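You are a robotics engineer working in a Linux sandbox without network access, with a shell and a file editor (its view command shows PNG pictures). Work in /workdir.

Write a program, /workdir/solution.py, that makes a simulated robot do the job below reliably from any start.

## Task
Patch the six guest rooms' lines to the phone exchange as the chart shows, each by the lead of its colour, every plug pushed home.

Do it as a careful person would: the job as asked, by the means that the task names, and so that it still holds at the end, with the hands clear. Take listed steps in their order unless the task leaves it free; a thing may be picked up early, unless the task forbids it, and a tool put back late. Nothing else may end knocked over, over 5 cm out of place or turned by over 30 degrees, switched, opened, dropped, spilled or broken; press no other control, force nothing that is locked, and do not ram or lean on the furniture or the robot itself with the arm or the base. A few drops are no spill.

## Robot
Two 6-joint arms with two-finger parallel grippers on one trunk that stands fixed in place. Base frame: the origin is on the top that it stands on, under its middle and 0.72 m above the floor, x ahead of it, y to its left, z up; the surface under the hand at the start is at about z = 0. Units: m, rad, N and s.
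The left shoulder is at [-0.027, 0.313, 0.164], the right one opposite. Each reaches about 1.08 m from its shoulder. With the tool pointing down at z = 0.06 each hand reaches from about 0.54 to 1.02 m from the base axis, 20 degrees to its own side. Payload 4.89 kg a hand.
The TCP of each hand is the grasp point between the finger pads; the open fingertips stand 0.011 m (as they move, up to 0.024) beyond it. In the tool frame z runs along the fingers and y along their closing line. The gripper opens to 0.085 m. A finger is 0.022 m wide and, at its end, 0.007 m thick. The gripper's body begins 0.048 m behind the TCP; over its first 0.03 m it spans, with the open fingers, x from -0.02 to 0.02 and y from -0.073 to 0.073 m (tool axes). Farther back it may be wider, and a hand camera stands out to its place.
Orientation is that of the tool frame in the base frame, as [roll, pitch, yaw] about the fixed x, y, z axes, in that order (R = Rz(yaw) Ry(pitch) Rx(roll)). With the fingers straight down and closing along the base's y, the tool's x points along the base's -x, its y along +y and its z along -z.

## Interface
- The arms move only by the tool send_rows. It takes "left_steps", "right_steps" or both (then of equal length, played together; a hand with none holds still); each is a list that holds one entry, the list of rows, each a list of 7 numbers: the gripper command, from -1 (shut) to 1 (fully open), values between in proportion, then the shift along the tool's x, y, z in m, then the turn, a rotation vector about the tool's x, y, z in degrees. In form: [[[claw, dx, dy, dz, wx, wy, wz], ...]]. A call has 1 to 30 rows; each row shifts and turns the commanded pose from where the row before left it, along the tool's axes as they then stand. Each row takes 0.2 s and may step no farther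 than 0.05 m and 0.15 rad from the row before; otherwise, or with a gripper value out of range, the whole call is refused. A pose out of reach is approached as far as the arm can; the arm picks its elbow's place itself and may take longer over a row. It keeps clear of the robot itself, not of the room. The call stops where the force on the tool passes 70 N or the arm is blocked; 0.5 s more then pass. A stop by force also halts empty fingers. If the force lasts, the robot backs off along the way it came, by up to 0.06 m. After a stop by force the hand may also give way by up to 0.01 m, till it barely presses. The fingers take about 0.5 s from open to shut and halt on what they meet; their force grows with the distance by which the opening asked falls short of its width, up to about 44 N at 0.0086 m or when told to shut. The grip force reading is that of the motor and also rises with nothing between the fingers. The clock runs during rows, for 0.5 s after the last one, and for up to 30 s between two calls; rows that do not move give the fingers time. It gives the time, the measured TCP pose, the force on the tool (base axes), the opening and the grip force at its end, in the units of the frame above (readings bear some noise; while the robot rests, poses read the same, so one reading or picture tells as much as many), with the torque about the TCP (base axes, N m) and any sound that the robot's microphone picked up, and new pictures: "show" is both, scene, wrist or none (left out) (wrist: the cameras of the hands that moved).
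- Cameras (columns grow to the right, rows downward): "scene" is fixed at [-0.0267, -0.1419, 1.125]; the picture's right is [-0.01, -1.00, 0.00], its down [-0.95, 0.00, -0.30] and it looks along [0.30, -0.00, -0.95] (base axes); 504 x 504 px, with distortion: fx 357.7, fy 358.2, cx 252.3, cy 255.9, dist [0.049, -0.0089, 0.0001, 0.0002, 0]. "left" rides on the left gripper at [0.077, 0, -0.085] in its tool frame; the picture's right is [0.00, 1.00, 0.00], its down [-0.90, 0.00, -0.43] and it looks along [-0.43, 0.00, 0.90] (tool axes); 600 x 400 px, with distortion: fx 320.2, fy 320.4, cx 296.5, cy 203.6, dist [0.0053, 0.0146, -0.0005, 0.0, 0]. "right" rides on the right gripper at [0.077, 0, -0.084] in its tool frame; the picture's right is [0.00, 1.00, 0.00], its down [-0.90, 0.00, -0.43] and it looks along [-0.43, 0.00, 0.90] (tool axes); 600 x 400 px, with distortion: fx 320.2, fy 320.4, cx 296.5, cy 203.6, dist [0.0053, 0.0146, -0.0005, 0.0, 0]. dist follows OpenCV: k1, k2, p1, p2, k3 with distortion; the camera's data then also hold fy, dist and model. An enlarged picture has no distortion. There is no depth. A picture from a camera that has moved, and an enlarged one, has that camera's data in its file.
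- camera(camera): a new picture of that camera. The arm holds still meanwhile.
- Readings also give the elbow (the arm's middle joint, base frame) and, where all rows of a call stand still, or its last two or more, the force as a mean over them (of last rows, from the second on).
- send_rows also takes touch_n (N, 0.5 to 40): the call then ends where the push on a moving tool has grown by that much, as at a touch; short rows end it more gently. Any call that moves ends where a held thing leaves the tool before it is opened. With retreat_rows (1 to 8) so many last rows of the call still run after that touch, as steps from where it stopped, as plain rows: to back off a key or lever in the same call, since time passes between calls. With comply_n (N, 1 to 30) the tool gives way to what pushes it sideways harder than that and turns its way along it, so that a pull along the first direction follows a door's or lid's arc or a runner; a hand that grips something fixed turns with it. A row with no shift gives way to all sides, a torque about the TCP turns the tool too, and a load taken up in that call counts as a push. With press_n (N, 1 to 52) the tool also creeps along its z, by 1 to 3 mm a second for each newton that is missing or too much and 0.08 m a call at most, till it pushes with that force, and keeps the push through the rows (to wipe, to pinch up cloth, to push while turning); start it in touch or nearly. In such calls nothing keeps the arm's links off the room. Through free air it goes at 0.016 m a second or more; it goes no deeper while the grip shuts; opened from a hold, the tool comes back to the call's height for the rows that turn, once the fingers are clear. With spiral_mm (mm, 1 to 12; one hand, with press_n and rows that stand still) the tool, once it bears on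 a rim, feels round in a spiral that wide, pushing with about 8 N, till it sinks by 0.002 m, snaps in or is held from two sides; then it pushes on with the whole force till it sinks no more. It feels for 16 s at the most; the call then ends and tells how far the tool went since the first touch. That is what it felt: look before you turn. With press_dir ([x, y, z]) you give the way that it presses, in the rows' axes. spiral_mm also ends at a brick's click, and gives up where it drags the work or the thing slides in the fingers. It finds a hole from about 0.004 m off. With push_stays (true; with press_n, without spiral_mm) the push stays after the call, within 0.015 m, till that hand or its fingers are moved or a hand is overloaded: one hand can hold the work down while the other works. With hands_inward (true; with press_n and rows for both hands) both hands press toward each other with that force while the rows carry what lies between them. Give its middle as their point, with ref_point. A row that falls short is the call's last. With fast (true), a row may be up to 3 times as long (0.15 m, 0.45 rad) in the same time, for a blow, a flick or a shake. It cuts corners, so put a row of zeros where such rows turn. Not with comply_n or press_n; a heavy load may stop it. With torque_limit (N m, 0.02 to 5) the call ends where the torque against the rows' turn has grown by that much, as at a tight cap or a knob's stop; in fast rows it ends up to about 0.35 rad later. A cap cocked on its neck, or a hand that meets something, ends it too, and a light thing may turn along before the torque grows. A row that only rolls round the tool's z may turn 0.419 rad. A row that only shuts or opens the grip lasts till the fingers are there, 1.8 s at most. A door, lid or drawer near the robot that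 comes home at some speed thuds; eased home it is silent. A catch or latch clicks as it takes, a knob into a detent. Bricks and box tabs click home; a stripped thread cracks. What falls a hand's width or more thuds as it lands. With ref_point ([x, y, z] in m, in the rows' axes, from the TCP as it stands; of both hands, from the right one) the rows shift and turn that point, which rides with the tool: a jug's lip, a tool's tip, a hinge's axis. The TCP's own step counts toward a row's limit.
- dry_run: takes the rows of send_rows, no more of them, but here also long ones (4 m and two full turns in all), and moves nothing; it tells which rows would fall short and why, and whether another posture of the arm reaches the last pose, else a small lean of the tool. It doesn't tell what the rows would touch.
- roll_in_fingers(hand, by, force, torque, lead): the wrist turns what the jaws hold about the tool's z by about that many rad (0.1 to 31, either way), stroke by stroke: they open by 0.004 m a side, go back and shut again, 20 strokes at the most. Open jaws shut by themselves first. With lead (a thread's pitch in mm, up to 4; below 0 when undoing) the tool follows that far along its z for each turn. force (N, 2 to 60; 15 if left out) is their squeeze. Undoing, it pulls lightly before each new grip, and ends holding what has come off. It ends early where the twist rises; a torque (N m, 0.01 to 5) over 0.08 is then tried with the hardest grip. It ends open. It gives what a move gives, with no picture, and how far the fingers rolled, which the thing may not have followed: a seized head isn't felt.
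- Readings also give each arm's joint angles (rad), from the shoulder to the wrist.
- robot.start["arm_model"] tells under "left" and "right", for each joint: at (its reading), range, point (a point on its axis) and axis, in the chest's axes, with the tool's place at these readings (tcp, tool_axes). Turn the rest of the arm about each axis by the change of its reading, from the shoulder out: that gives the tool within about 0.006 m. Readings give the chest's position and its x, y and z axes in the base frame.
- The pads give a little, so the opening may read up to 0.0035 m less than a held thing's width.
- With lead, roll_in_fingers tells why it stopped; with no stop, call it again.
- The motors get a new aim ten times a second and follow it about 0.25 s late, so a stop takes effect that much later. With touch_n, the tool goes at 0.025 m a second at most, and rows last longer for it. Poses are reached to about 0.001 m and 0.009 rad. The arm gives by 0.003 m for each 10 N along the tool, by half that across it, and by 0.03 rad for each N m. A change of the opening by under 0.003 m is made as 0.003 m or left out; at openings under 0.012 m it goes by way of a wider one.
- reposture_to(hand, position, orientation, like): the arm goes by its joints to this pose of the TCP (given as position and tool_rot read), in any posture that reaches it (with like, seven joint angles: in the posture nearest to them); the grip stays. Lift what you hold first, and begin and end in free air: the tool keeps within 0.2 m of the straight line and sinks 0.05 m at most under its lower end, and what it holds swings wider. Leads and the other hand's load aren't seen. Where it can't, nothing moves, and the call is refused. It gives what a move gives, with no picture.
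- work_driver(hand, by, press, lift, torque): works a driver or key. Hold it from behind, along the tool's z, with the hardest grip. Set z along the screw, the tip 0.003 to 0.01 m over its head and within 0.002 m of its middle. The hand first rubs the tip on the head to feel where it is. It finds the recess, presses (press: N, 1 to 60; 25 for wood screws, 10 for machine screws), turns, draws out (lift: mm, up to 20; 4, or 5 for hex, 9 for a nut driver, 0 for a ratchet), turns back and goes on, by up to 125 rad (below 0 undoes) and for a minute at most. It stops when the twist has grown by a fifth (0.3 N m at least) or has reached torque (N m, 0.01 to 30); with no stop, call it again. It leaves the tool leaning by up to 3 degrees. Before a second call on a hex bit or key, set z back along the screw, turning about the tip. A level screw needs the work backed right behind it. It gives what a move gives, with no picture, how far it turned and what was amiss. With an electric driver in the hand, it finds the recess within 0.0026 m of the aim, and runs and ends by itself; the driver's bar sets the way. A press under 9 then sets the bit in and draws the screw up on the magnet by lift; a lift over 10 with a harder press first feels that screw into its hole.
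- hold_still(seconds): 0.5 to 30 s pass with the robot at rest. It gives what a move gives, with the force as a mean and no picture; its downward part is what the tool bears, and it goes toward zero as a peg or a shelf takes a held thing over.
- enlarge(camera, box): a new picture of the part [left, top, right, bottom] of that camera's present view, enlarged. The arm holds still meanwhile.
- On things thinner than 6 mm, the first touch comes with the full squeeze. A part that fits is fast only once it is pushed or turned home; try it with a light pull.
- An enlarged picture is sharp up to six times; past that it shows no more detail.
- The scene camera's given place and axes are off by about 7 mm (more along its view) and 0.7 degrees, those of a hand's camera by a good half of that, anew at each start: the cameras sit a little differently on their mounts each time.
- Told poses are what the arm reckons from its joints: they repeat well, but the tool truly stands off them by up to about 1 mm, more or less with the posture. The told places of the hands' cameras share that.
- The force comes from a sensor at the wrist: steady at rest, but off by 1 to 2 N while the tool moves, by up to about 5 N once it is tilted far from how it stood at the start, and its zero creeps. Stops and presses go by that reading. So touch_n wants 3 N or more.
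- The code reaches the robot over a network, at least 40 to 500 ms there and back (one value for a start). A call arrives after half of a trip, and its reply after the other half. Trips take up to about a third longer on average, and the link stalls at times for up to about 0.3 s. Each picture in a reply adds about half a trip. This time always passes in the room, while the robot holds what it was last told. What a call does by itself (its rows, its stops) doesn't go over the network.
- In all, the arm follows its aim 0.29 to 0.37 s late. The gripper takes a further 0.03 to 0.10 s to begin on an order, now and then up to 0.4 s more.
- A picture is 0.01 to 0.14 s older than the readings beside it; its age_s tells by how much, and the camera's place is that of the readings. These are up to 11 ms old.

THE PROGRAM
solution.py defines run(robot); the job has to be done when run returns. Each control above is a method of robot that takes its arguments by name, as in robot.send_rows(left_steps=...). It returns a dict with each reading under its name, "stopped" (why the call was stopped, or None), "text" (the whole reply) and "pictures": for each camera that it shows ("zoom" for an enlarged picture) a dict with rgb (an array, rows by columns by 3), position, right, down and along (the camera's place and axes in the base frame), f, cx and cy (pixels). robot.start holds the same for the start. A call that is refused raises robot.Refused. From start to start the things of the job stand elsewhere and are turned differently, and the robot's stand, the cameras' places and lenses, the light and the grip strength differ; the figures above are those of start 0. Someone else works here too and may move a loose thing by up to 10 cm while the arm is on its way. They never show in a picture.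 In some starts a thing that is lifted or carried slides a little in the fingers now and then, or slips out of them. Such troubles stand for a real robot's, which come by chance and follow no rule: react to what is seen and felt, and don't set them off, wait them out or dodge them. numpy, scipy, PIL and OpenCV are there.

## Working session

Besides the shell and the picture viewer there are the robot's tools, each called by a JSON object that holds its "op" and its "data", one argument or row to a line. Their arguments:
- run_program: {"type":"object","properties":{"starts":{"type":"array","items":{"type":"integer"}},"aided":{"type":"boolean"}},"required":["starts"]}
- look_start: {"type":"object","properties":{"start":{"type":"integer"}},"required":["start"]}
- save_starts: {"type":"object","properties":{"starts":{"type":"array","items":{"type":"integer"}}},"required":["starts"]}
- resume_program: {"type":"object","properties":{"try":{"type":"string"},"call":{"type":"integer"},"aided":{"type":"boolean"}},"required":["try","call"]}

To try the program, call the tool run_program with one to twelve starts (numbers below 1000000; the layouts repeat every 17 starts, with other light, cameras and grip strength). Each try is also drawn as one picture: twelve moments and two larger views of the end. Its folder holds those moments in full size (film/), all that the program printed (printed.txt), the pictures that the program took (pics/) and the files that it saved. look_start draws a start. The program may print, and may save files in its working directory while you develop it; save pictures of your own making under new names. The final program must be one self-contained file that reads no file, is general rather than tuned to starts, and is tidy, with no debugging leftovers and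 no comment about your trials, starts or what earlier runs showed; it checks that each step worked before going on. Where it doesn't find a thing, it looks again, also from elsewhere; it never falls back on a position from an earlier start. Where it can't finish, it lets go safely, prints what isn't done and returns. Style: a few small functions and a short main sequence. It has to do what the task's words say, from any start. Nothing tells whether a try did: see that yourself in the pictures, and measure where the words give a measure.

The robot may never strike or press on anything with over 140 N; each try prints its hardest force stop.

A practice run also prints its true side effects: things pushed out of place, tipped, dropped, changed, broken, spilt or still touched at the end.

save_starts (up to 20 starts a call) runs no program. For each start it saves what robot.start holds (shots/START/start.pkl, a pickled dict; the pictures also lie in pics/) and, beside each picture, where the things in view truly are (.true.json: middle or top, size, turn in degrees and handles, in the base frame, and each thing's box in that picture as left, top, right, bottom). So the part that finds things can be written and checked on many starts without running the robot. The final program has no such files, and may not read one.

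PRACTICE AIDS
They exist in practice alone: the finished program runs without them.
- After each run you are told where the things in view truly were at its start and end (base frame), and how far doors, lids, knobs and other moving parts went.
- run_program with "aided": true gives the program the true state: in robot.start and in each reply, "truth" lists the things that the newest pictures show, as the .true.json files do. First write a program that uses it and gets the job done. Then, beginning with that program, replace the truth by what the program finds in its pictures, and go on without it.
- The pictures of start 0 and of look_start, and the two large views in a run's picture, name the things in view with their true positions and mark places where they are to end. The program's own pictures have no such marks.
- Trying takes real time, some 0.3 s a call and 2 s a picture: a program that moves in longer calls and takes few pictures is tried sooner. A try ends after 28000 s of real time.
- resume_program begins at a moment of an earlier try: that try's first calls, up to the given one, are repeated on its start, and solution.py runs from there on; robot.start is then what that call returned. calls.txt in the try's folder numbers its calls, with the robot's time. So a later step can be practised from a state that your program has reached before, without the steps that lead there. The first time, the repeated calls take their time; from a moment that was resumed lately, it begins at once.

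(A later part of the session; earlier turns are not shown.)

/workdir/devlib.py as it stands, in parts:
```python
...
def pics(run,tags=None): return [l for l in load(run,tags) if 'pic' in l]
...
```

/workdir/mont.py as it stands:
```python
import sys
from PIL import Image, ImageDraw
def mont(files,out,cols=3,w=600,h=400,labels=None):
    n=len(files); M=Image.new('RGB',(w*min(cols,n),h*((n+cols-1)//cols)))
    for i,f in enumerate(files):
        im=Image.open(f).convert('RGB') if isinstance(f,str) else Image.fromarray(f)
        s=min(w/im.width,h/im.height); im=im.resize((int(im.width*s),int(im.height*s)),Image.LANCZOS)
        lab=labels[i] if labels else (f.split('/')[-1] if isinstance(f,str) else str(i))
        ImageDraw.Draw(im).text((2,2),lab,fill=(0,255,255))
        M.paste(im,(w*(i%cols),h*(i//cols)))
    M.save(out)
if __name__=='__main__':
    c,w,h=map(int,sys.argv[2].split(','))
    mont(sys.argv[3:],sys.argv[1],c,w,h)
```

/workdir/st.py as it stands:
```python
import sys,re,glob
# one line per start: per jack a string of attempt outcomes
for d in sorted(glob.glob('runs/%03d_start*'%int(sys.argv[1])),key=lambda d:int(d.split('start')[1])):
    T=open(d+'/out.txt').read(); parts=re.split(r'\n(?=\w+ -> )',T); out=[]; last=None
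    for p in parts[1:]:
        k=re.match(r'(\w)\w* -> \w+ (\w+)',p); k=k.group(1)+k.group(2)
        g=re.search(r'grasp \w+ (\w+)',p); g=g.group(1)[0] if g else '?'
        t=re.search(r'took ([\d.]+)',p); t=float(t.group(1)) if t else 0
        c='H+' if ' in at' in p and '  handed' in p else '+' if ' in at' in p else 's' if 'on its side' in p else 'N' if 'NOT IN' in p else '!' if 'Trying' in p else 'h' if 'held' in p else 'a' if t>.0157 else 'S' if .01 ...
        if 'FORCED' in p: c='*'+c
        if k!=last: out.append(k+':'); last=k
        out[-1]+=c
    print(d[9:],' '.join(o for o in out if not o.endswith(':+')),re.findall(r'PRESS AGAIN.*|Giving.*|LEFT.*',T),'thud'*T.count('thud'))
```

View /workdir/v/a.png

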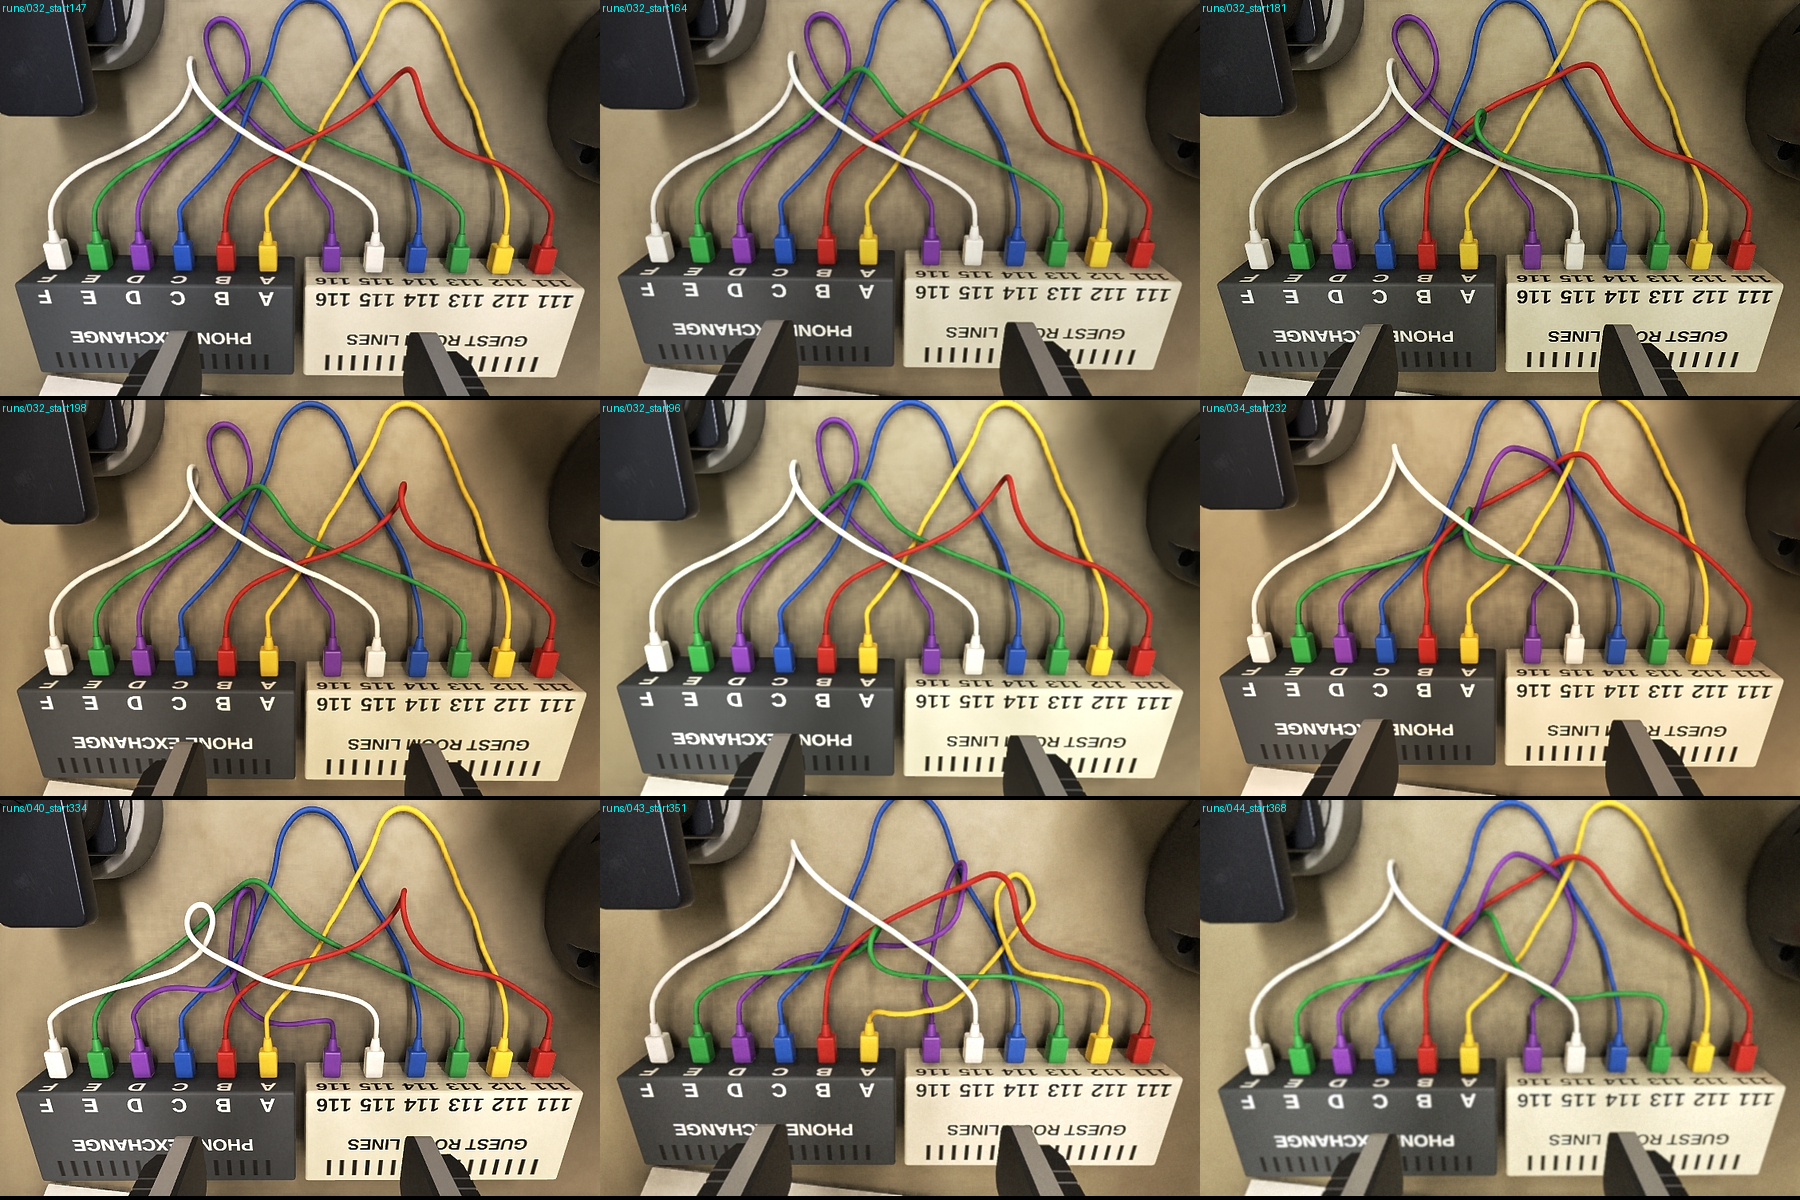

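{"op": "run_program", "data": {
  "starts": [392,394,397,399,400,402,403,404,405,407,419,421]
}}

```text
start 392: the program ran to its end; ended at 1187 s after 620 calls; force stops 0; side effects: none; picture: runs/050_start392/film.png
truly, at the start (base frame, m): red patch lead middle [0.341, -0.225, 0.003]; red phone plug middle [0.466, -0.241, 0.007], turned -105.0 degrees; red phone plug middle [0.457, -0.274, 0.007], turned -105.0 degrees; yellow patch lead middle [0.385, 0.519, 0.007]; yellow phone plug middle [0.508, 0.521, 0.007], turned -95.0 degrees; yellow phone plug middle [0.505, 0.487, 0.007], turned -95.0 degrees; green patch lead middle [0.36, -0.156, 0.003]; green phone plug middle [0.481, -0.121, 0.007], turned -82.0 degrees; green phone plug middle [0.486, -0.155, 0.007], turned -82.0 degrees; blue patch lead middle [0.295, 0.534, 0.003]; blue phone plug middle [0.421, 0.519, 0.007], turned -99.0 degrees; blue phone plug middle [0.41, 0.491, 0.007], turned -100.0 degrees; white patch lead middle [0.189, -0.312, 0.003]; white phone plug middle [0.312, -0.342, 0.007], turned -112.0 degrees; white phone plug middle [0.299, -0.374, 0.007], turned -112.0 degrees; purple patch lead middle [0.283, 0.462, 0.003]
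truly, at the end (base frame, m): red patch lead middle [0.209, 0.172, 0.024]; red phone plug middle [0.294, 0.037, 0.03], turned -91.0 degrees; red phone plug middle [0.294, 0.307, 0.03], turned -90.0 degrees; yellow patch lead middle [0.203, 0.169, 0.015]; yellow phone plug middle [0.294, 0.073, 0.03], turned -90.0 degrees; yellow phone plug middle [0.294, 0.271, 0.03], turned -89.0 degrees; green patch lead middle [0.21, 0.082, 0.021]; green phone plug middle [0.294, -0.071, 0.03], turned -91.0 degrees; green phone plug middle [0.294, 0.235, 0.03], turned -90.0 degrees; blue patch lead middle [0.195, 0.101, 0.014]; blue phone plug middle [0.294, 0.001, 0.03], turned -90.0 degrees; blue phone plug middle [0.294, 0.199, 0.03], turned -90.0 degrees; white patch lead middle [0.211, 0.028, 0.022]; white phone plug middle [0.294, -0.107, 0.03], turned -90.0 degrees; white phone plug middle [0.294, 0.163, 0.03], turned -90.0 degrees; purple patch lead middle [0.195, 0.043, 0.015]

start 394: the program ran to its end; ended at 892 s after 557 calls; force stops 0; side effects: none; picture: runs/050_start394/film.png
truly, at the start (base frame, m): red patch lead middle [0.218, -0.208, 0.003]; red phone plug middle [0.344, -0.206, 0.007], turned -97.0 degrees; red phone plug middle [0.34, -0.24, 0.007], turned -97.0 degrees; yellow patch lead middle [0.182, 0.61, 0.003]; yellow phone plug middle [0.306, 0.63, 0.007], turned -89.0 degrees; yellow phone plug middle [0.307, 0.596, 0.007], turned -89.0 degrees; green patch lead middle [0.257, -0.092, 0.003]; green phone plug middle [0.378, -0.126, 0.007], turned -114.0 degrees; green phone plug middle [0.364, -0.158, 0.007], turned -114.0 degrees; blue patch lead middle [0.4, 0.409, 0.003]; blue phone plug middle [0.522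, 0.438, 0.007], turned -84.0 degrees; blue phone plug middle [0.526, 0.405, 0.007], turned -84.0 degrees; white patch lead middle [0.372, -0.269, 0.003]; white phone plug middle [0.497, -0.254, 0.007], turned -91.0 degrees; white phone plug middle [0.496, -0.288, 0.007], turned -91.0 degrees; purple patch lead middle [0.258, 0.524, 0.003]
truly, at the end (base frame, m): red patch lead middle [0.201, 0.217, 0.034]; red phone plug middle [0.294, 0.087, 0.03], turned -90.0 degrees; red phone plug middle [0.295, 0.357, 0.03], turned -90.0 degrees; yellow patch lead middle [0.197, 0.22, 0.013]; yellow phone plug middle [0.295, 0.123, 0.03], turned -90.0 degrees; yellow phone plug middle [0.295, 0.321, 0.03], turned -90.0 degrees; green patch lead middle [0.233, 0.133, 0.023]; green phone plug middle [0.295, 0.285, 0.03], turned -90.0 degrees; green phone plug middle [0.294, -0.021, 0.03], turned -91.0 degrees; blue patch lead middle [0.2, 0.173, 0.025]; blue phone plug middle [0.294, 0.051, 0.03], turned -91.0 degrees; blue phone plug middle [0.294, 0.249, 0.03], turned -89.0 degrees; white patch lead middle [0.21, 0.079, 0.022]; white phone plug middle [0.294, -0.057, 0.03], turned -91.0 degrees; white phone plug middle [0.295, 0.213, 0.03], turned -90.0 degrees; purple patch lead middle [0.189, 0.097, 0.011]

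start 397: the program ran to its end; ended at 918 s after 573 calls; force stops 0; side effects: none; picture: runs/050_start397/film.png
truly, at the start (base frame, m): red patch lead middle [0.388, -0.096, 0.033]; red phone plug middle [0.503, -0.1, 0.007], turned -99.0 degrees; red phone plug middle [0.498, -0.133, 0.007], turned -98.0 degrees; yellow patch lead middle [0.389, 0.487, 0.003]; yellow phone plug middle [0.496, 0.531, 0.007], turned -57.0 degrees; yellow phone plug middle [0.515, 0.503, 0.007], turned -57.0 degrees; green patch lead middle [0.298, -0.194, 0.003]; green phone plug middle [0.413, -0.142, 0.007], turned -73.0 degrees; green phone plug middle [0.423, -0.175, 0.007], turned -73.0 degrees; blue patch lead middle [0.296, 0.534, 0.003]; blue phone plug middle [0.418, 0.564, 0.007], turned -84.0 degrees; blue phone plug middle [0.421, 0.53, 0.007], turned -84.0 degrees; white patch lead middle [0.293, -0.373, 0.003]; white phone plug middle [0.387, -0.29, 0.007], turned -56.0 degrees; white phone plug middle [0.406, -0.318, 0.007], turned -56.0 degrees; purple patch lead middle [0.282, 0.445, 0.003]
truly, at the end (base frame, m): red patch lead middle [0.219, 0.223, 0.019]; red phone plug middle [0.294, 0.087, 0.03], turned -90.0 degrees; red phone plug middle [0.294, 0.357, 0.03], turned -90.0 degrees; yellow patch lead middle [0.21, 0.213, 0.012]; yellow phone plug middle [0.294, 0.123, 0.03], turned -90.0 degrees; yellow phone plug middle [0.294, 0.321, 0.03], turned -89.0 degrees; green patch lead middle [0.213, 0.122, 0.042]; green phone plug middle [0.294, -0.021, 0.03], turned -91.0 degrees; green phone plug middle [0.294, 0.285, 0.03], turned -89.0 degrees; blue patch lead middle [0.194, 0.149, 0.015]; blue phone plug middle [0.294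, 0.051, 0.03], turned -90.0 degrees; blue phone plug middle [0.294, 0.249, 0.03], turned -89.0 degrees; white patch lead middle [0.205, 0.08, 0.024]; white phone plug middle [0.294, -0.057, 0.03], turned -91.0 degrees; white phone plug middle [0.294, 0.213, 0.03], turned -90.0 degrees; purple patch lead middle [0.213, 0.096, 0.024]

start 399: the program ran to its end; ended at 1064 s after 627 calls; force stops 0; side effects: none; picture: runs/050_start399/film.png
truly, at the start (base frame, m): red patch lead middle [0.239, -0.545, 0.003]; red phone plug middle [0.356, -0.498, 0.007], turned -76.0 degrees; red phone plug middle [0.364, -0.531, 0.007], turned -76.0 degrees; yellow patch lead middle [0.21, 0.264, 0.003]; yellow phone plug middle [0.319, 0.327, 0.007], turned -68.0 degrees; yellow phone plug middle [0.332, 0.295, 0.007], turned -68.0 degrees; green patch lead middle [0.407, -0.377, 0.003]; green phone plug middle [0.515, -0.327, 0.007], turned -115.0 degrees; green phone plug middle [0.501, -0.357, 0.007], turned -115.0 degrees; blue patch lead middle [0.151, 0.163, 0.004]; blue phone plug middle [0.258, 0.237, 0.007], turned -58.0 degrees; blue phone plug middle [0.259, 0.212, 0.007], turned -51.0 degrees; white patch lead middle [0.424, -0.519, 0.005]; white phone plug middle [0.527, -0.449, 0.007], turned -63.0 degrees; white phone plug middle [0.542, -0.48, 0.007], turned -63.0 degrees; purple patch lead middle [0.233, 0.126, 0.003]
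truly, at the end (base frame, m): red patch lead middle [0.212, -0.08, 0.024]; red phone plug middle [0.294, -0.213, 0.03], turned -90.0 degrees; red phone plug middle [0.294, 0.057, 0.03], turned -90.0 degrees; yellow patch lead middle [0.196, -0.078, 0.012]; yellow phone plug middle [0.294, -0.177, 0.03], turned -90.0 degrees; yellow phone plug middle [0.294, 0.021, 0.03], turned -90.0 degrees; green patch lead middle [0.24, -0.182, 0.029]; green phone plug middle [0.294, -0.015, 0.03], turned -90.0 degrees; green phone plug middle [0.294, -0.321, 0.03], turned -90.0 degrees; blue patch lead middle [0.198, -0.15, 0.011]; blue phone plug middle [0.294, -0.249, 0.03], turned -90.0 degrees; blue phone plug middle [0.294, -0.051, 0.03], turned -90.0 degrees; white patch lead middle [0.208, -0.225, 0.021]; white phone plug middle [0.294, -0.357, 0.03], turned -91.0 degrees; white phone plug middle [0.294, -0.087, 0.03], turned -90.0 degrees; purple patch lead middle [0.205, -0.218, 0.017]

start 400: the program ran to its end; ended at 1070 s after 551 calls; force stops 0; side effects: none; picture: runs/050_start400/film.png
truly, at the start (base frame, m): red patch lead middle [0.318, -0.494, 0.003]; red phone plug middle [0.444, -0.492, 0.007], turned -97.0 degrees; red phone plug middle [0.439, -0.526, 0.007], turned -97.0 degrees; yellow patch lead middle [0.353, 0.224, 0.003]; yellow phone plug middle [0.478, 0.221, 0.007], turned -99.0 degrees; yellow phone plug middle [0.473, 0.188, 0.007], turned -99.0 degrees; green patch lead middle [0.3, -0.431, 0.003]; green phone plug middle [0.424, -0.409, 0.007], turned -88.0 degrees; green phone plug middle [0.426, -0.443, 0.007], turned -88.0 degrees; blue patch lead middle [0.211, 0.241, 0.004]; blue phone plug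 middle [0.336, 0.224, 0.007], turned -105.0 degrees; blue phone plug middle [0.326, 0.191, 0.007], turned -105.0 degrees; white patch lead middle [0.189, -0.647, 0.003]; white phone plug middle [0.296, -0.582, 0.007], turned -66.0 degrees; white phone plug middle [0.31, -0.613, 0.007], turned -66.0 degrees; purple patch lead middle [0.214, 0.132, 0.003]
truly, at the end (base frame, m): red patch lead middle [0.212, -0.078, 0.025]; red phone plug middle [0.294, -0.213, 0.03], turned -91.0 degrees; red phone plug middle [0.294, 0.057, 0.03], turned -90.0 degrees; yellow patch lead middle [0.195, -0.078, 0.014]; yellow phone plug middle [0.294, -0.177, 0.03], turned -90.0 degrees; yellow phone plug middle [0.294, 0.021, 0.03], turned -89.0 degrees; green patch lead middle [0.208, -0.173, 0.026]; green phone plug middle [0.294, -0.321, 0.03], turned -91.0 degrees; green phone plug middle [0.294, -0.015, 0.03], turned -89.0 degrees; blue patch lead middle [0.195, -0.149, 0.013]; blue phone plug middle [0.294, -0.249, 0.03], turned -90.0 degrees; blue phone plug middle [0.294, -0.051, 0.03], turned -90.0 degrees; white patch lead middle [0.206, -0.219, 0.02]; white phone plug middle [0.294, -0.357, 0.03], turned -90.0 degrees; white phone plug middle [0.294, -0.087, 0.03], turned -90.0 degrees; purple patch lead middle [0.209, -0.211, 0.025]

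start 402: the program ran to its end; ended at 1223 s after 722 calls; force stops 0; side effects: none; picture: runs/050_start402/film.png
truly, at the start (base frame, m): red patch lead middle [0.253, -0.238, 0.003]; red phone plug middle [0.374, -0.211, 0.007], turned -81.0 degrees; red phone plug middle [0.38, -0.244, 0.007], turned -81.0 degrees; yellow patch lead middle [0.281, 0.539, 0.003]; yellow phone plug middle [0.403, 0.569, 0.007], turned -84.0 degrees; yellow phone plug middle [0.407, 0.535, 0.007], turned -84.0 degrees; green patch lead middle [0.042, -0.121, 0.003]; green phone plug middle [0.167, -0.107, 0.007], turned -91.0 degrees; green phone plug middle [0.166, -0.141, 0.007], turned -91.0 degrees; blue patch lead middle [0.311, 0.488, 0.004]; blue phone plug middle [0.438, 0.5, 0.007], turned -88.0 degrees; blue phone plug middle [0.433, 0.466, 0.007], turned -90.0 degrees; white patch lead middle [0.16, -0.286, 0.003]; white phone plug middle [0.284, -0.264, 0.007], turned -87.0 degrees; white phone plug middle [0.285, -0.298, 0.007], turned -87.0 degrees; purple patch lead middle [0.287, 0.425, 0.003]
truly, at the end (base frame, m): red patch lead middle [0.1, 0.212, 0.018]; red phone plug middle [0.194, 0.087, 0.03], turned -90.0 degrees; red phone plug middle [0.194, 0.357, 0.03], turned -90.0 degrees; yellow patch lead middle [0.085, 0.232, 0.012]; yellow phone plug middle [0.194, 0.321, 0.03], turned -90.0 degrees; yellow phone plug middle [0.194, 0.123, 0.03], turned -90.0 degrees; green patch lead middle [0.125, 0.131, 0.026]; green phone plug middle [0.194, -0.021, 0.03], turned -91.0 degrees; green phone plug middle [0.194, 0.285, 0.03], turned -90.0 degrees; blue patch lead middle [0.085, 0.157, 0.01]; blue phone plug middle [0.194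, 0.249, 0.03], turned -90.0 degrees; blue phone plug middle [0.194, 0.051, 0.03], turned -90.0 degrees; white patch lead middle [0.104, 0.077, 0.029]; white phone plug middle [0.194, -0.057, 0.03], turned -91.0 degrees; white phone plug middle [0.194, 0.213, 0.03], turned -90.0 degrees; purple patch lead middle [0.104, 0.135, 0.014]

start 403: the program ran to its end; ended at 1294 s after 693 calls; force stops 0; side effects: none; picture: runs/050_start403/film.png
truly, at the start (base frame, m): red patch lead middle [0.343, -0.278, 0.003]; red phone plug middle [0.453, -0.213, 0.007], turned -70.0 degrees; red phone plug middle [0.462, -0.247, 0.007], turned -63.0 degrees; yellow patch lead middle [0.433, 0.529, 0.003]; yellow phone plug middle [0.52, 0.494, 0.007], turned -69.0 degrees; yellow phone plug middle [0.532, 0.462, 0.007], turned -69.0 degrees; green patch lead middle [0.373, -0.102, 0.003]; green phone plug middle [0.496, -0.067, 0.007], turned -92.0 degrees; green phone plug middle [0.495, -0.101, 0.007], turned -92.0 degrees; blue patch lead middle [0.171, 0.558, 0.003]; blue phone plug middle [0.296, 0.544, 0.007], turned -104.0 degrees; blue phone plug middle [0.288, 0.511, 0.007], turned -104.0 degrees; white patch lead middle [0.257, -0.322, 0.004]; white phone plug middle [0.374, -0.276, 0.007], turned -77.0 degrees; white phone plug middle [0.381, -0.301, 0.007], turned -73.0 degrees; purple patch lead middle [0.328, 0.483, 0.003]
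truly, at the end (base frame, m): red patch lead middle [0.211, 0.222, 0.022]; red phone plug middle [0.294, 0.087, 0.03], turned -90.0 degrees; red phone plug middle [0.295, 0.357, 0.03], turned -90.0 degrees; yellow patch lead middle [0.239, 0.223, 0.023]; yellow phone plug middle [0.295, 0.321, 0.03], turned -89.0 degrees; yellow phone plug middle [0.294, 0.123, 0.03], turned 90.0 degrees; green patch lead middle [0.239, 0.132, 0.023]; green phone plug middle [0.295, 0.285, 0.03], turned -90.0 degrees; green phone plug middle [0.294, -0.021, 0.03], turned -91.0 degrees; blue patch lead middle [0.194, 0.15, 0.014]; blue phone plug middle [0.294, 0.051, 0.03], turned -90.0 degrees; blue phone plug middle [0.295, 0.249, 0.03], turned -90.0 degrees; white patch lead middle [0.211, 0.078, 0.019]; white phone plug middle [0.294, -0.057, 0.03], turned -91.0 degrees; white phone plug middle [0.295, 0.213, 0.03], turned -90.0 degrees; purple patch lead middle [0.223, 0.129, 0.011]

start 404: the program ran to its end; ended at 924 s after 578 calls; force stops 0; side effects: none; picture: runs/050_start404/film.png
truly, at the start (base frame, m): red patch lead middle [0.353, -0.294, 0.008]; red phone plug middle [0.47, -0.256, 0.007], turned -80.0 degrees; red phone plug middle [0.476, -0.29, 0.007], turned -80.0 degrees; yellow patch lead middle [0.248, 0.503, 0.003]; yellow phone plug middle [0.373, 0.488, 0.007], turned -105.0 degrees; yellow phone plug middle [0.364, 0.455, 0.007], turned -105.0 degrees; green patch lead middle [0.252, -0.291, 0.003]; green phone plug middle [0.377, -0.281, 0.007], turned -93.0 degrees; green phone plug middle [0.375, -0.315, 0.007], turned -93.0 degrees; blue patch lead middle [0.389, 0.316, 0.003]; blue phone plug middle [0.515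, 0.319, 0.007], turned -96.0 degrees; blue phone plug middle [0.511, 0.285, 0.007], turned -96.0 degrees; white patch lead middle [0.34, -0.356, 0.003]; white phone plug middle [0.464, -0.337, 0.007], turned -89.0 degrees; white phone plug middle [0.465, -0.371, 0.007], turned -89.0 degrees; purple patch lead middle [0.218, 0.281, 0.003]
truly, at the end (base frame, m): red patch lead middle [0.202, 0.069, 0.028]; red phone plug middle [0.294, -0.063, 0.03], turned -90.0 degrees; red phone plug middle [0.293, 0.207, 0.03], turned -90.0 degrees; yellow patch lead middle [0.196, 0.073, 0.012]; yellow phone plug middle [0.294, -0.027, 0.03], turned -90.0 degrees; yellow phone plug middle [0.294, 0.171, 0.03], turned -89.0 degrees; green patch lead middle [0.203, -0.023, 0.02]; green phone plug middle [0.294, -0.171, 0.03], turned -91.0 degrees; green phone plug middle [0.294, 0.135, 0.03], turned -90.0 degrees; blue patch lead middle [0.195, 0.0, 0.014]; blue phone plug middle [0.294, -0.099, 0.03], turned -90.0 degrees; blue phone plug middle [0.294, 0.099, 0.03], turned -90.0 degrees; white patch lead middle [0.218, -0.07, 0.019]; white phone plug middle [0.294, -0.207, 0.03], turned -91.0 degrees; white phone plug middle [0.294, 0.063, 0.03], turned -90.0 degrees; purple patch lead middle [0.19, -0.052, 0.012]

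start 405: the program ran to its end; ended at 1191 s after 680 calls; force stops 0; side effects: none; picture: runs/050_start405/film.png
truly, at the start (base frame, m): red patch lead middle [0.35, -0.543, 0.003]; red phone plug middle [0.472, -0.521, 0.007], turned -83.0 degrees; red phone plug middle [0.476, -0.555, 0.007], turned -83.0 degrees; yellow patch lead middle [0.25, 0.28, 0.003]; yellow phone plug middle [0.374, 0.303, 0.007], turned -87.0 degrees; yellow phone plug middle [0.376, 0.269, 0.007], turned -87.0 degrees; green patch lead middle [0.357, -0.424, 0.003]; green phone plug middle [0.483, -0.421, 0.007], turned -96.0 degrees; green phone plug middle [0.479, -0.455, 0.007], turned -96.0 degrees; blue patch lead middle [0.354, 0.248, 0.003]; blue phone plug middle [0.475, 0.268, 0.007], turned -124.0 degrees; blue phone plug middle [0.456, 0.24, 0.007], turned -124.0 degrees; white patch lead middle [0.152, -0.654, 0.003]; white phone plug middle [0.258, -0.586, 0.007], turned -65.0 degrees; white phone plug middle [0.273, -0.617, 0.007], turned -65.0 degrees; purple patch lead middle [0.297, 0.146, 0.003]
truly, at the end (base frame, m): red patch lead middle [0.208, -0.08, 0.021]; red phone plug middle [0.294, -0.213, 0.03], turned -91.0 degrees; red phone plug middle [0.294, 0.057, 0.03], turned -90.0 degrees; yellow patch lead middle [0.197, -0.078, 0.012]; yellow phone plug middle [0.294, -0.177, 0.03], turned -91.0 degrees; yellow phone plug middle [0.294, 0.021, 0.03], turned -89.0 degrees; green patch lead middle [0.233, -0.164, 0.022]; green phone plug middle [0.294, -0.015, 0.03], turned -90.0 degrees; green phone plug middle [0.294, -0.32, 0.03], turned -92.0 degrees; blue patch lead middle [0.203, -0.164, 0.015]; blue phone plug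 middle [0.294, -0.249, 0.03], turned -90.0 degrees; blue phone plug middle [0.294, -0.051, 0.03], turned -90.0 degrees; white patch lead middle [0.204, -0.221, 0.021]; white phone plug middle [0.294, -0.357, 0.03], turned -92.0 degrees; white phone plug middle [0.294, -0.087, 0.03], turned -90.0 degrees; purple patch lead middle [0.19, -0.203, 0.011]

start 407: the program ran to its end; ended at 877 s after 562 calls; force stops 0; side effects: none; picture: runs/050_start407/film.png
truly, at the start (base frame, m): red patch lead middle [0.3, -0.237, 0.003]; red phone plug middle [0.422, -0.205, 0.007], turned -83.0 degrees; red phone plug middle [0.426, -0.239, 0.007], turned -83.0 degrees; yellow patch lead middle [0.168, 0.59, 0.003]; yellow phone plug middle [0.29, 0.622, 0.007], turned -83.0 degrees; yellow phone plug middle [0.294, 0.588, 0.007], turned -83.0 degrees; green patch lead middle [0.292, -0.127, 0.003]; green phone plug middle [0.417, -0.109, 0.007], turned -89.0 degrees; green phone plug middle [0.417, -0.143, 0.007], turned -89.0 degrees; blue patch lead middle [0.276, 0.492, 0.003]; blue phone plug middle [0.396, 0.528, 0.007], turned -81.0 degrees; blue phone plug middle [0.402, 0.495, 0.007], turned -81.0 degrees; white patch lead middle [0.215, -0.313, 0.003]; white phone plug middle [0.341, -0.312, 0.007], turned -97.0 degrees; white phone plug middle [0.337, -0.346, 0.007], turned -97.0 degrees; purple patch lead middle [0.428, 0.242, 0.029]
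truly, at the end (base frame, m): red patch lead middle [0.209, 0.22, 0.024]; red phone plug middle [0.294, 0.087, 0.03], turned -90.0 degrees; red phone plug middle [0.294, 0.357, 0.03], turned -90.0 degrees; yellow patch lead middle [0.194, 0.22, 0.011]; yellow phone plug middle [0.294, 0.123, 0.03], turned -90.0 degrees; yellow phone plug middle [0.294, 0.321, 0.03], turned -90.0 degrees; green patch lead middle [0.227, 0.134, 0.027]; green phone plug middle [0.294, 0.285, 0.03], turned -90.0 degrees; green phone plug middle [0.294, -0.021, 0.03], turned -91.0 degrees; blue patch lead middle [0.204, 0.156, 0.013]; blue phone plug middle [0.294, 0.051, 0.03], turned -91.0 degrees; blue phone plug middle [0.294, 0.249, 0.03], turned -90.0 degrees; white patch lead middle [0.209, 0.078, 0.023]; white phone plug middle [0.294, -0.057, 0.03], turned -90.0 degrees; white phone plug middle [0.294, 0.213, 0.03], turned -90.0 degrees; purple patch lead middle [0.22, 0.103, 0.014]

start 419: the program ran to its end; ended at 1018 s after 727 calls; force stops 0; side effects: none; picture: runs/050_start419/film.png
truly, at the start (base frame, m): red patch lead middle [0.253, -0.238, 0.003]; red phone plug middle [0.374, -0.211, 0.007], turned -81.0 degrees; red phone plug middle [0.379, -0.245, 0.007], turned -81.0 degrees; yellow patch lead middle [0.281, 0.539, 0.003]; yellow phone plug middle [0.403, 0.569, 0.007], turned -84.0 degrees; yellow phone plug middle [0.407, 0.535, 0.007], turned -84.0 degrees; green patch lead middle [0.042, -0.121, 0.003]; green phone plug middle [0.167, -0.107, 0.007], turned -91.0 degrees; green phone plug middle [0.166, -0.141, 0.007], turned -91.0 degrees; blue patch lead middle [0.311, 0.488, 0.004]; blue phone plug middle [0.438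, 0.5, 0.007], turned -88.0 degrees; blue phone plug middle [0.433, 0.466, 0.007], turned -90.0 degrees; white patch lead middle [0.16, -0.286, 0.003]; white phone plug middle [0.284, -0.264, 0.007], turned -87.0 degrees; white phone plug middle [0.285, -0.298, 0.007], turned -87.0 degrees; purple patch lead middle [0.287, 0.425, 0.003]
truly, at the end (base frame, m): red patch lead middle [0.1, 0.212, 0.018]; red phone plug middle [0.194, 0.087, 0.03], turned -90.0 degrees; red phone plug middle [0.195, 0.357, 0.03], turned -90.0 degrees; yellow patch lead middle [0.085, 0.23, 0.012]; yellow phone plug middle [0.194, 0.321, 0.03], turned -90.0 degrees; yellow phone plug middle [0.194, 0.123, 0.03], turned -90.0 degrees; green patch lead middle [0.125, 0.131, 0.026]; green phone plug middle [0.194, -0.021, 0.03], turned -91.0 degrees; green phone plug middle [0.195, 0.285, 0.03], turned -89.0 degrees; blue patch lead middle [0.085, 0.157, 0.011]; blue phone plug middle [0.195, 0.249, 0.03], turned -89.0 degrees; blue phone plug middle [0.194, 0.051, 0.03], turned -90.0 degrees; white patch lead middle [0.103, 0.077, 0.029]; white phone plug middle [0.194, -0.057, 0.03], turned -90.0 degrees; white phone plug middle [0.194, 0.213, 0.03], turned -90.0 degrees; purple patch lead middle [0.105, 0.136, 0.016]

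start 421: the program ran to its end; ended at 888 s after 586 calls; force stops 0; side effects: none; picture: runs/050_start421/film.png
truly, at the start (base frame, m): red patch lead middle [0.352, -0.294, 0.008]; red phone plug middle [0.47, -0.257, 0.007], turned -80.0 degrees; red phone plug middle [0.476, -0.29, 0.007], turned -80.0 degrees; yellow patch lead middle [0.248, 0.503, 0.003]; yellow phone plug middle [0.373, 0.488, 0.007], turned -105.0 degrees; yellow phone plug middle [0.365, 0.455, 0.007], turned -105.0 degrees; green patch lead middle [0.252, -0.292, 0.003]; green phone plug middle [0.377, -0.281, 0.007], turned -93.0 degrees; green phone plug middle [0.375, -0.315, 0.007], turned -93.0 degrees; blue patch lead middle [0.389, 0.316, 0.003]; blue phone plug middle [0.515, 0.319, 0.007], turned -96.0 degrees; blue phone plug middle [0.511, 0.285, 0.007], turned -96.0 degrees; white patch lead middle [0.34, -0.356, 0.003]; white phone plug middle [0.464, -0.337, 0.007], turned -89.0 degrees; white phone plug middle [0.465, -0.371, 0.007], turned -89.0 degrees; purple patch lead middle [0.218, 0.281, 0.003]
truly, at the end (base frame, m): red patch lead middle [0.202, 0.069, 0.029]; red phone plug middle [0.294, -0.063, 0.03], turned -91.0 degrees; red phone plug middle [0.294, 0.207, 0.03], turned -90.0 degrees; yellow patch lead middle [0.196, 0.073, 0.012]; yellow phone plug middle [0.294, -0.027, 0.03], turned -90.0 degrees; yellow phone plug middle [0.294, 0.171, 0.03], turned -89.0 degrees; green patch lead middle [0.213, -0.018, 0.029]; green phone plug middle [0.294, -0.171, 0.03], turned -91.0 degrees; green phone plug middle [0.295, 0.135, 0.03], turned -90.0 degrees; blue patch lead middle [0.195, 0.001, 0.014]; blue phone plug middle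 [0.294, -0.099, 0.03], turned -90.0 degrees; blue phone plug middle [0.294, 0.099, 0.03], turned -89.0 degrees; white patch lead middle [0.212, -0.071, 0.019]; white phone plug middle [0.294, -0.207, 0.03], turned -91.0 degrees; white phone plug middle [0.294, 0.063, 0.03], turned -90.0 degrees; purple patch lead middle [0.19, -0.052, 0.012]
```

```bash
cd /workdir; cp final_v15.py solution.py; python3 st.py 50; for s in 403 402 405 419; do python3 lg.py 50_$s; done
```

```text
start392 pD:H+ yA:P+ b114:C+ g113:C+ ['LEFT [] 620 1187.3'] 
start394  ['LEFT [] 557 891.9'] 
start397 pD:H+ ['LEFT [] 573 917.6'] 
start399 b114:P+ rB:CsH+ ['LEFT [] 627 1064.4'] 
start400  ['LEFT [] 551 1070.1'] 
start402 b114:+R+ y112:++ ['LEFT [] 722 1223.0'] 
start403 yA:!!CC+ b114:C+ wF:C+ ['LEFT [] 693 1293.4'] 
start404 r111:P+ ['LEFT [] 578 923.9'] 
start405 g113:CR+ w115:hsH+ ['LEFT [] 680 1190.5'] 
start407  ['LEFT [] 562 876.7'] 
start419 b114:+R+ y112:++ ['LEFT [] 727 1018.1'] 
start421 r111:P+ ['LEFT [] 586 887.8'] 
== runs/050_start403
yellow>112@240 | left direct 0.72 [209 341 7] [17 0 0] 0.02 | took 0.0152 27.1 | held 0.05 x -1.2 z -0.8 pitch 0.0 gap 0.0149 | mouth 0.0 0.0 | in at
yellow>A@265 | T: no hand fits around the lead.
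yellow>A@271 | T: no hand fits around the lead.
yellow>A@277 | left cord 0.00 [97 316 3] [18 0 0] 0.018 | took 0.0031 27.8 | lay 0.4 0 [152 415 7] 48
yellow>A@293 | left cord 0.00 [123 377 3] [47 0 0] 0.018 | took 0.0059 25.8 | lay 0.7 0 [94 478 7] 87
yellow>A@327 | left direct 0.86 [173 404 7] [-17 0 0] 0.026 | took 0.0149 28.0 | held 0.88 x -0.6 z 0.0 pitch -0.3 gap 0.0149 | mouth 0.0 0.0 | in at
purple>116@352 | right direct 0.90 [-96 226 7] [69 0 0] 0.026 | took 0.0152 27.6 | held 0.01 x -1.1 z -0.7 pitch 0.3 gap 0.0152 | mouth 0.0 0.0 | in at
purple>D@398 | right direct 0.88 [-48 234 7] [56 0 -10] 0.02 | took 0.0152 27.9 | held 0.51 x -0.9 z 0.2 pitch 0.3 gap 0.0152 | mouth 0.0 0.0 | in at
blue>114@431 | left cord 0.65 [-70 377 6] [-12 12 0] 0.018 | took 0.0028 27.5 | lay 0.7 0 [8 300 7] -32
blue>114@459 | left direct 0.84 [5 302 7] [-30 0 0] 0.026 | took 0.0149 27.4 | held 0.43 x 0.8 z -0.4 pitch 0.4 gap 0.0149 | mouth 0.0 0.0 | in at
blue>C@483 | left direct 0.93 [18 349 7] [45 0 0] 0.026 | took 0.0149 27.9 | held 0.74 x -0.9 z -0.3 pitch 0.4 gap 0.0149 | mouth 0.0 0.0 | in at
green>E@508 | right direct 0.94 [182 -251 7] [-2 0 0] 0.02 | took 0.0149 27.4 | held 0.47 x -1.1 z -0.1 pitch 0.5 gap 0.0149 | mouth 0.0 0.0 | in at
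green>113@534 | right direct 0.94 [-43 -260 7] [-56 0 0] 0.026 | took 0.0149 28.2 | held 0.29 x 0.3 z -0.2 pitch 0.1 gap 0.0149 | mouth 0.0 0.0 | in at
white>F@561 | right cord 0.72 [31 -432 3] [12 0 0] 0.018 | took 0.0028 27.9 | lay 0.5 0 [40 -338 7] 52
white>F@577 | right direct 0.89 [39 -341 7] [43 0 0] 0.026 | took 0.0149 27.4 | held 0.61 x -1.6 z 0.1 pitch 0.6 gap 0.0149 | mouth 0.0 0.0 | in at
white>115@601 | right direct 0.94 [38 -433 7] [-30 0 0] 0.026 | took 0.0152 27.5 | held -0.06 x -0.3 z -0.1 pitch 0.7 gap 0.0149 | mouth 0.0 0.0 | in at
red>B@626 | right direct 0.93 [143 -365 7] [13 0 0] 0.02 | took 0.0149 27.8 | held 0.59 x -1.3 z -0.6 pitch -0.4 gap 0.0149 | mouth 0.0 0.0 | in at
red>111@651 | right direct 0.95 [-51 -302 7] [-54 0 0] 0.026 | took 0.0149 27.9 | held 0.26 x -0.1 z -0.2 pitch 0.4 gap 0.0149 | mouth 0.0 0.0 | in at | LEFT [] 693 1293.4
== runs/050_start402
   !! 28 ["left hand out of reach, approached as far as the arm can: row 16 (row 16: the arm would meet the robot's body; short by 0.003 m and 0.0 rad)"]
purple>116@329 | left direct 0.89 [194 237 7] [-11 0 0] 0.02 | took 0.015 40.0 | held 0.32 x -0.1 z -0.1 pitch 0.3 gap 0.0147 | mouth 0.0 0.0 | in at
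purple>D@354 | left direct 0.90 [115 244 7] [2 0 0] 0.026 | took 0.015 39.9 | draw -0.11 0.36 0.34 | held 0.78 x -0.5 z -0.2 pitch -0.2 gap 0.0147 | mouth 0.0 0.0 | in at
blue>114@382 | left direct 0.90 [220 317 7] [0 0 0] 0.02 | took 0.0147 40.4 | tow [-93 -260 85] | held 0.81 x -1.1 z -0.1 pitch 0.0 gap 0.0147 | mouth 0.0 0.0 | in at | OTHER JACK
blue>114@409 | right relay 0.74 [-24 73 11] [44 -25 -11] 0.02 | took 0.015 39.4 | lay 3.1 0 [-103 87 7] 69 | !! 434 ["right hand out of reach, approached as far as the arm can: row 3 (row 3: the arm would meet the robot's body; short by 0.004 m and 0.0 rad)"] | !! 435 ["right hand out of reach, approached as far as the arm can: row 1 (row 1: the arm would meet the robot's body; short by 0.005 m and 0.0 rad)"]
blue>114@435 | right direct 0.91 [-106 86 7] [60 0 0] 0.026 | took 0.015 39.9 | held 0.37 x 0.3 z 0.3 pitch 3.3 gap 0.015 | mouth 0.0 0.0 | in at
yellow>112@472 | left direct 0.91 [194 385 7] [6 0 0] 0.02 | took 0.0147 39.9 | tow [-93 -260 85] | held 0.93 x -0.2 z -0.1 pitch 0.0 gap 0.0147 | mouth 0.0 0.0 | in at | OTHER JACK
yellow>112@501 | right direct 0.94 [-78 118 7] [32 7 0] 0.02 | took 0.015 39.8 | held 0.32 x -1.1 z 0.2 pitch 0.3 gap 0.0147 | mouth 0.0 0.0 | in at
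green>E@546 | right direct 0.94 [-47 -257 7] [0 7 0] 0.02 | took 0.015 39.8 | held 0.51 x -0.4 z -0.4 pitch 0.0 gap 0.015 | mouth 0.0 0.0 | in at
green>113@570 | right direct 0.95 [-34 -292 7] [-17 15 -0] 0.026 | took 0.0147 39.9 | held 0.04 x -1.1 z -0.2 pitch 1.0 gap 0.0147 | mouth 0.0 0.0 | in at
red>B@595 | right direct 0.94 [163 -362 7] [9 0 0] 0.02 | took 0.0147 39.4 | held 0.83 x -0.3 z -0.3 pitch 0.7 gap 0.0147 | mouth 0.0 0.0 | in at
red>111@620 | right direct 0.80 [-38 -328 9] [123 -15 10] 0.02 | took 0.015 39.8 | held 0.75 x -0.3 z 2.8 pitch 0.1 gap 0.0147 | mouth 0.0 0.0 | in at
white>F@652 | right direct 0.92 [73 -414 7] [2 0 0] 0.02 | took 0.0147 39.9 | held 0.65 x -0.3 z -0.7 pitch -1.0 gap 0.0147 | mouth 0.0 0.0 | in at
white>115@677 | left direct 0.93 [-50 -425 7] [-47 0 0] 0.026 | took 0.0147 40.4 | held -0.16 x -0.3 z -0.3 pitch 0.0 gap 0.0147 | mouth 0.0 0.0 | in at | LEFT [] 722 1223.0
== runs/050_start405
purple>116@241 | left direct 0.94 [110 282 7] [2 0 0] 0.02 | took 0.0149 30.9 | held 0.33 x -0.1 z 0.0 pitch 0.7 gap 0.0149 | mouth 0.0 0.0 | in at
purple>D@265 | left direct 0.93 [-54 259 7] [51 0 0] 0.026 | took 0.0151 30.7 | held 0.84 x -0.8 z 0.4 pitch -1.1 gap 0.0149 | mouth 0.0 0.0 | in at
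yellow>112@289 | left direct 0.88 [63 419 7] [4 0 0] 0.02 | took 0.0151 30.9 | held 0.21 x -1.2 z -0.4 pitch 0.3 gap 0.0149 | mouth 0.0 0.0 | in at
yellow>A@313 | left direct 0.93 [-61 404 7] [54 0 0] 0.026 | took 0.0149 31.2 | held 0.98 x -0.7 z -0.9 pitch 0.7 gap 0.0149 | mouth 0.0 0.0 | in at
blue>114@338 | left direct 0.92 [145 395 7] [-34 0 0] 0.02 | took 0.0149 31.1 | held 0.44 x -0.6 z -0.6 pitch -1.8 gap 0.0149 | mouth 0.0 0.0 | in at
blue>C@363 | left direct 0.90 [-109 267 7] [30 0 0] 0.026 | took 0.0151 30.9 | held 0.84 x -0.1 z 0.0 pitch 0.0 gap 0.0151 | mouth 0.0 0.0 | in at
green>E@390 | right direct 0.94 [168 -304 7] [-6 0 0] 0.02 | took 0.0149 30.8 | held 0.66 x -1.1 z 0.6 pitch 0.2 gap 0.0149 | mouth 0.0 0.0 | in at
green>113@416 | left cord 0.00 [-174 -118 3] [-40 0 0] 0.018 | took 0.0036 30.4 | hoist 0.18 [-115 -137 163] | !! 443 touch 
green>113@448 | left relay 0.94 [-36 -224 8] [-51 -25 0] 0.02 | took 0.0149 30.7 | lay 0.4 0 [-2 -321 7] -61
green>113@483 | right direct 0.94 [4 -323 7] [-49 0 0] 0.026 | took 0.0151 31.0 | held 0.24 x 0.2 z -0.6 pitch 0.6 gap 0.0149 | mouth 0.0 0.0 | in at
red>B@513 | right direct 0.95 [161 -372 7] [6 0 0] 0.02 | took 0.0151 31.3 | held 0.92 x -0.3 z 0.3 pitch 0.4 gap 0.0149 | mouth 0.0 0.0 | in at
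red>111@538 | right direct 0.93 [-10 -328 7] [-47 7 0] 0.026 | took 0.0149 31.1 | held 0.27 x -1.1 z 0.3 pitch 0.0 gap 0.0149 | mouth 0.0 0.0 | in at
white>F@571 | right direct 0.91 [-54 -440 7] [24 7 0] 0.02 | took 0.0151 30.7 | held 0.39 x -1.4 z -0.3 pitch 0.0 gap 0.0149 | mouth 0.0 0.0 | in at
white>115@595 | right direct 0.94 [-1 -466 7] [-49 0 0] 0.026 | took 0.0151 30.9 | held -0.37 x 3.8 z -3.0 pitch 13.3 gap 0.0149 | lay 1.4 0 [2 -566 7] -69 TIPPED
white>115@616 | right direct 0.80 [-4 -390 7] [-92 0 0] 0.026 | took 0.0139 31.0 | T: the plug lies on its side.
white>115@628 | right pin 0.74 [-14 -421 7] [-100 0 0] 0.026 | took 0.0079 30.1 | over 0.0151 [0.1 2.2 1.2] | handed | held 0.06 x -3.5 z -0.1 pitch 0.3 gap 0.0149 | mouth 0.0 0.0 | in at | LEFT [] 680 1190.5
== runs/050_start419
   !! 25 ["left hand out of reach, approached as far as the arm can: row 14 (row 14: the arm would meet the robot's body; short by 0.003 m and 0.0 rad)"]
purple>116@329 | left direct 0.90 [195 237 7] [-11 0 0] 0.02 | took 0.0152 42.4 | held 0.47 x -0.8 z -0.3 pitch 0.0 gap 0.0148 | mouth 0.0 0.0 | in at
purple>D@354 | left direct 0.90 [116 243 7] [2 0 0] 0.026 | took 0.0148 42.8 | draw -0.11 0.36 0.34 | held 0.84 x -1.1 z 0.4 pitch 0.7 gap 0.0148 | mouth 0.0 0.0 | in at
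blue>114@382 | left direct 0.87 [221 317 7] [0 0 0] 0.02 | took 0.0148 42.8 | tow [-93 -260 87] | held 0.92 x -0.6 z 0.4 pitch 0.6 gap 0.0148 | mouth 0.0 0.0 | in at | OTHER JACK
blue>114@409 | right relay 0.74 [-25 72 11] [41 -25 -11] 0.02 | took 0.0152 43.3 | lay 3.8 20 [-104 89 7] 66
blue>114@448 | right direct 0.91 [-106 90 7] [58 0 0] 0.026 | took 0.0152 42.7 | held 0.57 x -0.1 z -0.3 pitch 2.0 gap 0.0152 | mouth 0.0 0.0 | in at
yellow>112@484 | left direct 0.88 [193 385 7] [6 0 0] 0.02 | took 0.0148 42.7 | tow [-93 -260 85] | held 1.04 x -0.1 z 0.2 pitch 0.3 gap 0.0148 | mouth 0.0 0.0 | in at | OTHER JACK
yellow>112@513 | right direct 0.93 [-80 115 7] [32 15 -0] 0.02 | took 0.0148 42.9 | held 0.17 x -0.2 z 0.7 pitch 1.1 gap 0.0148 | mouth 0.0 0.0 | in at
green>E@553 | right direct 0.94 [-47 -257 7] [0 7 0] 0.02 | took 0.0152 42.7 | held 0.63 x -0.3 z -0.8 pitch 0.6 gap 0.0152 | mouth 0.0 0.0 | in at
green>113@577 | right direct 0.95 [-35 -292 7] [-17 15 -0] 0.026 | took 0.0148 42.8 | held 0.30 x -0.2 z -0.2 pitch -0.3 gap 0.0148 | mouth 0.0 0.0 | in at
red>B@602 | right direct 0.94 [163 -362 7] [9 0 0] 0.02 | took 0.0148 43.3 | held 0.93 x -0.2 z 0.0 pitch 0.3 gap 0.0148 | mouth 0.0 0.0 | in at
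red>111@627 | right direct 0.79 [-40 -330 9] [123 -15 10] 0.02 | took 0.0152 42.7 | held 0.87 x -0.1 z 1.8 pitch 0.3 gap 0.0152 | mouth 0.0 0.0 | in at
white>F@659 | right direct 0.91 [73 -414 7] [4 0 0] 0.02 | took 0.0148 42.6 | held 0.69 x -1.3 z -0.1 pitch 0.3 gap 0.0148 | mouth 0.0 0.0 | in at
white>115@684 | left direct 0.94 [-46 -428 7] [-47 0 0] 0.026 | took 0.0148 42.8 | held 0.31 x -2.5 z 1.7 pitch 2.2 gap 0.0148 | mouth 0.0 0.0 | in at | LEFT [] 727 1018.1
```

```bash
cd /workdir && grep -A14 "yellow -> exchange A  call 327" runs/050_start403/out.txt; grep inspect runs/050_start403/out.txt; python3 - <<'E'
from devlib import *
ims=[];lab=[]
for r in sorted(glob.glob('runs/050_start*')):
    l=pics(r,'survey')[-1]; ims.append(l['pic']['rgb']); lab.append(r)
mont(ims,'v/a.png',4,480,320,lab)
E
```

```text
yellow -> exchange A  call 327 t 360.9
  grasp left direct score 0.86 [173. 404.   7.] [-17.   0.   0.] 0.026000000000000002 
  took 0.0149 28.0

  held 0.88 x -0.6 z 0.0 pitch -0.3 gap 0.0149 
    push -3.0 -> -2.9 [-0.2  0.2  0.3] 
    push 6.0 -> 4.8 [-3.9  0.4  1.7] 
    push 11.0 -> 8.1 [-9.1  0.9  3.2] 
  mouth 0.0 0.0
    push 20.0 -> 13.1 [-22.9   1.6   5.2] heard: snap
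    push 13.1 -> 13.1 [-0.3 -0.3  0.1] heard: snap
  in at

purple -> room 116  call 352 t 437.8
  grasp right direct score 0.90 [-96. 226.   7.] [69.  0.  0.] 0.026000000000000002 
inspect room 111 red 0.88 0.1 0.0
inspect room 112 yellow 0.79 0.0 -0.0
inspect room 113 green 0.83 -0.1 0.2
inspect room 114 blue 0.8 0.1 0.0
inspect room 115 white 0.81 -1.2 -0.5
inspect room 116 purple 0.84 0.0 -0.2
inspect exchange A yellow 0.58 -0.3 1.2
inspect exchange B red 0.85 -0.1 0.2
inspect exchange C blue 0.82 -0.1 0.2
inspect exchange D purple 0.87 -0.1 -0.0
inspect exchange E green 0.85 -0.0 0.2
inspect exchange F white 0.81 -0.7 0.4
```

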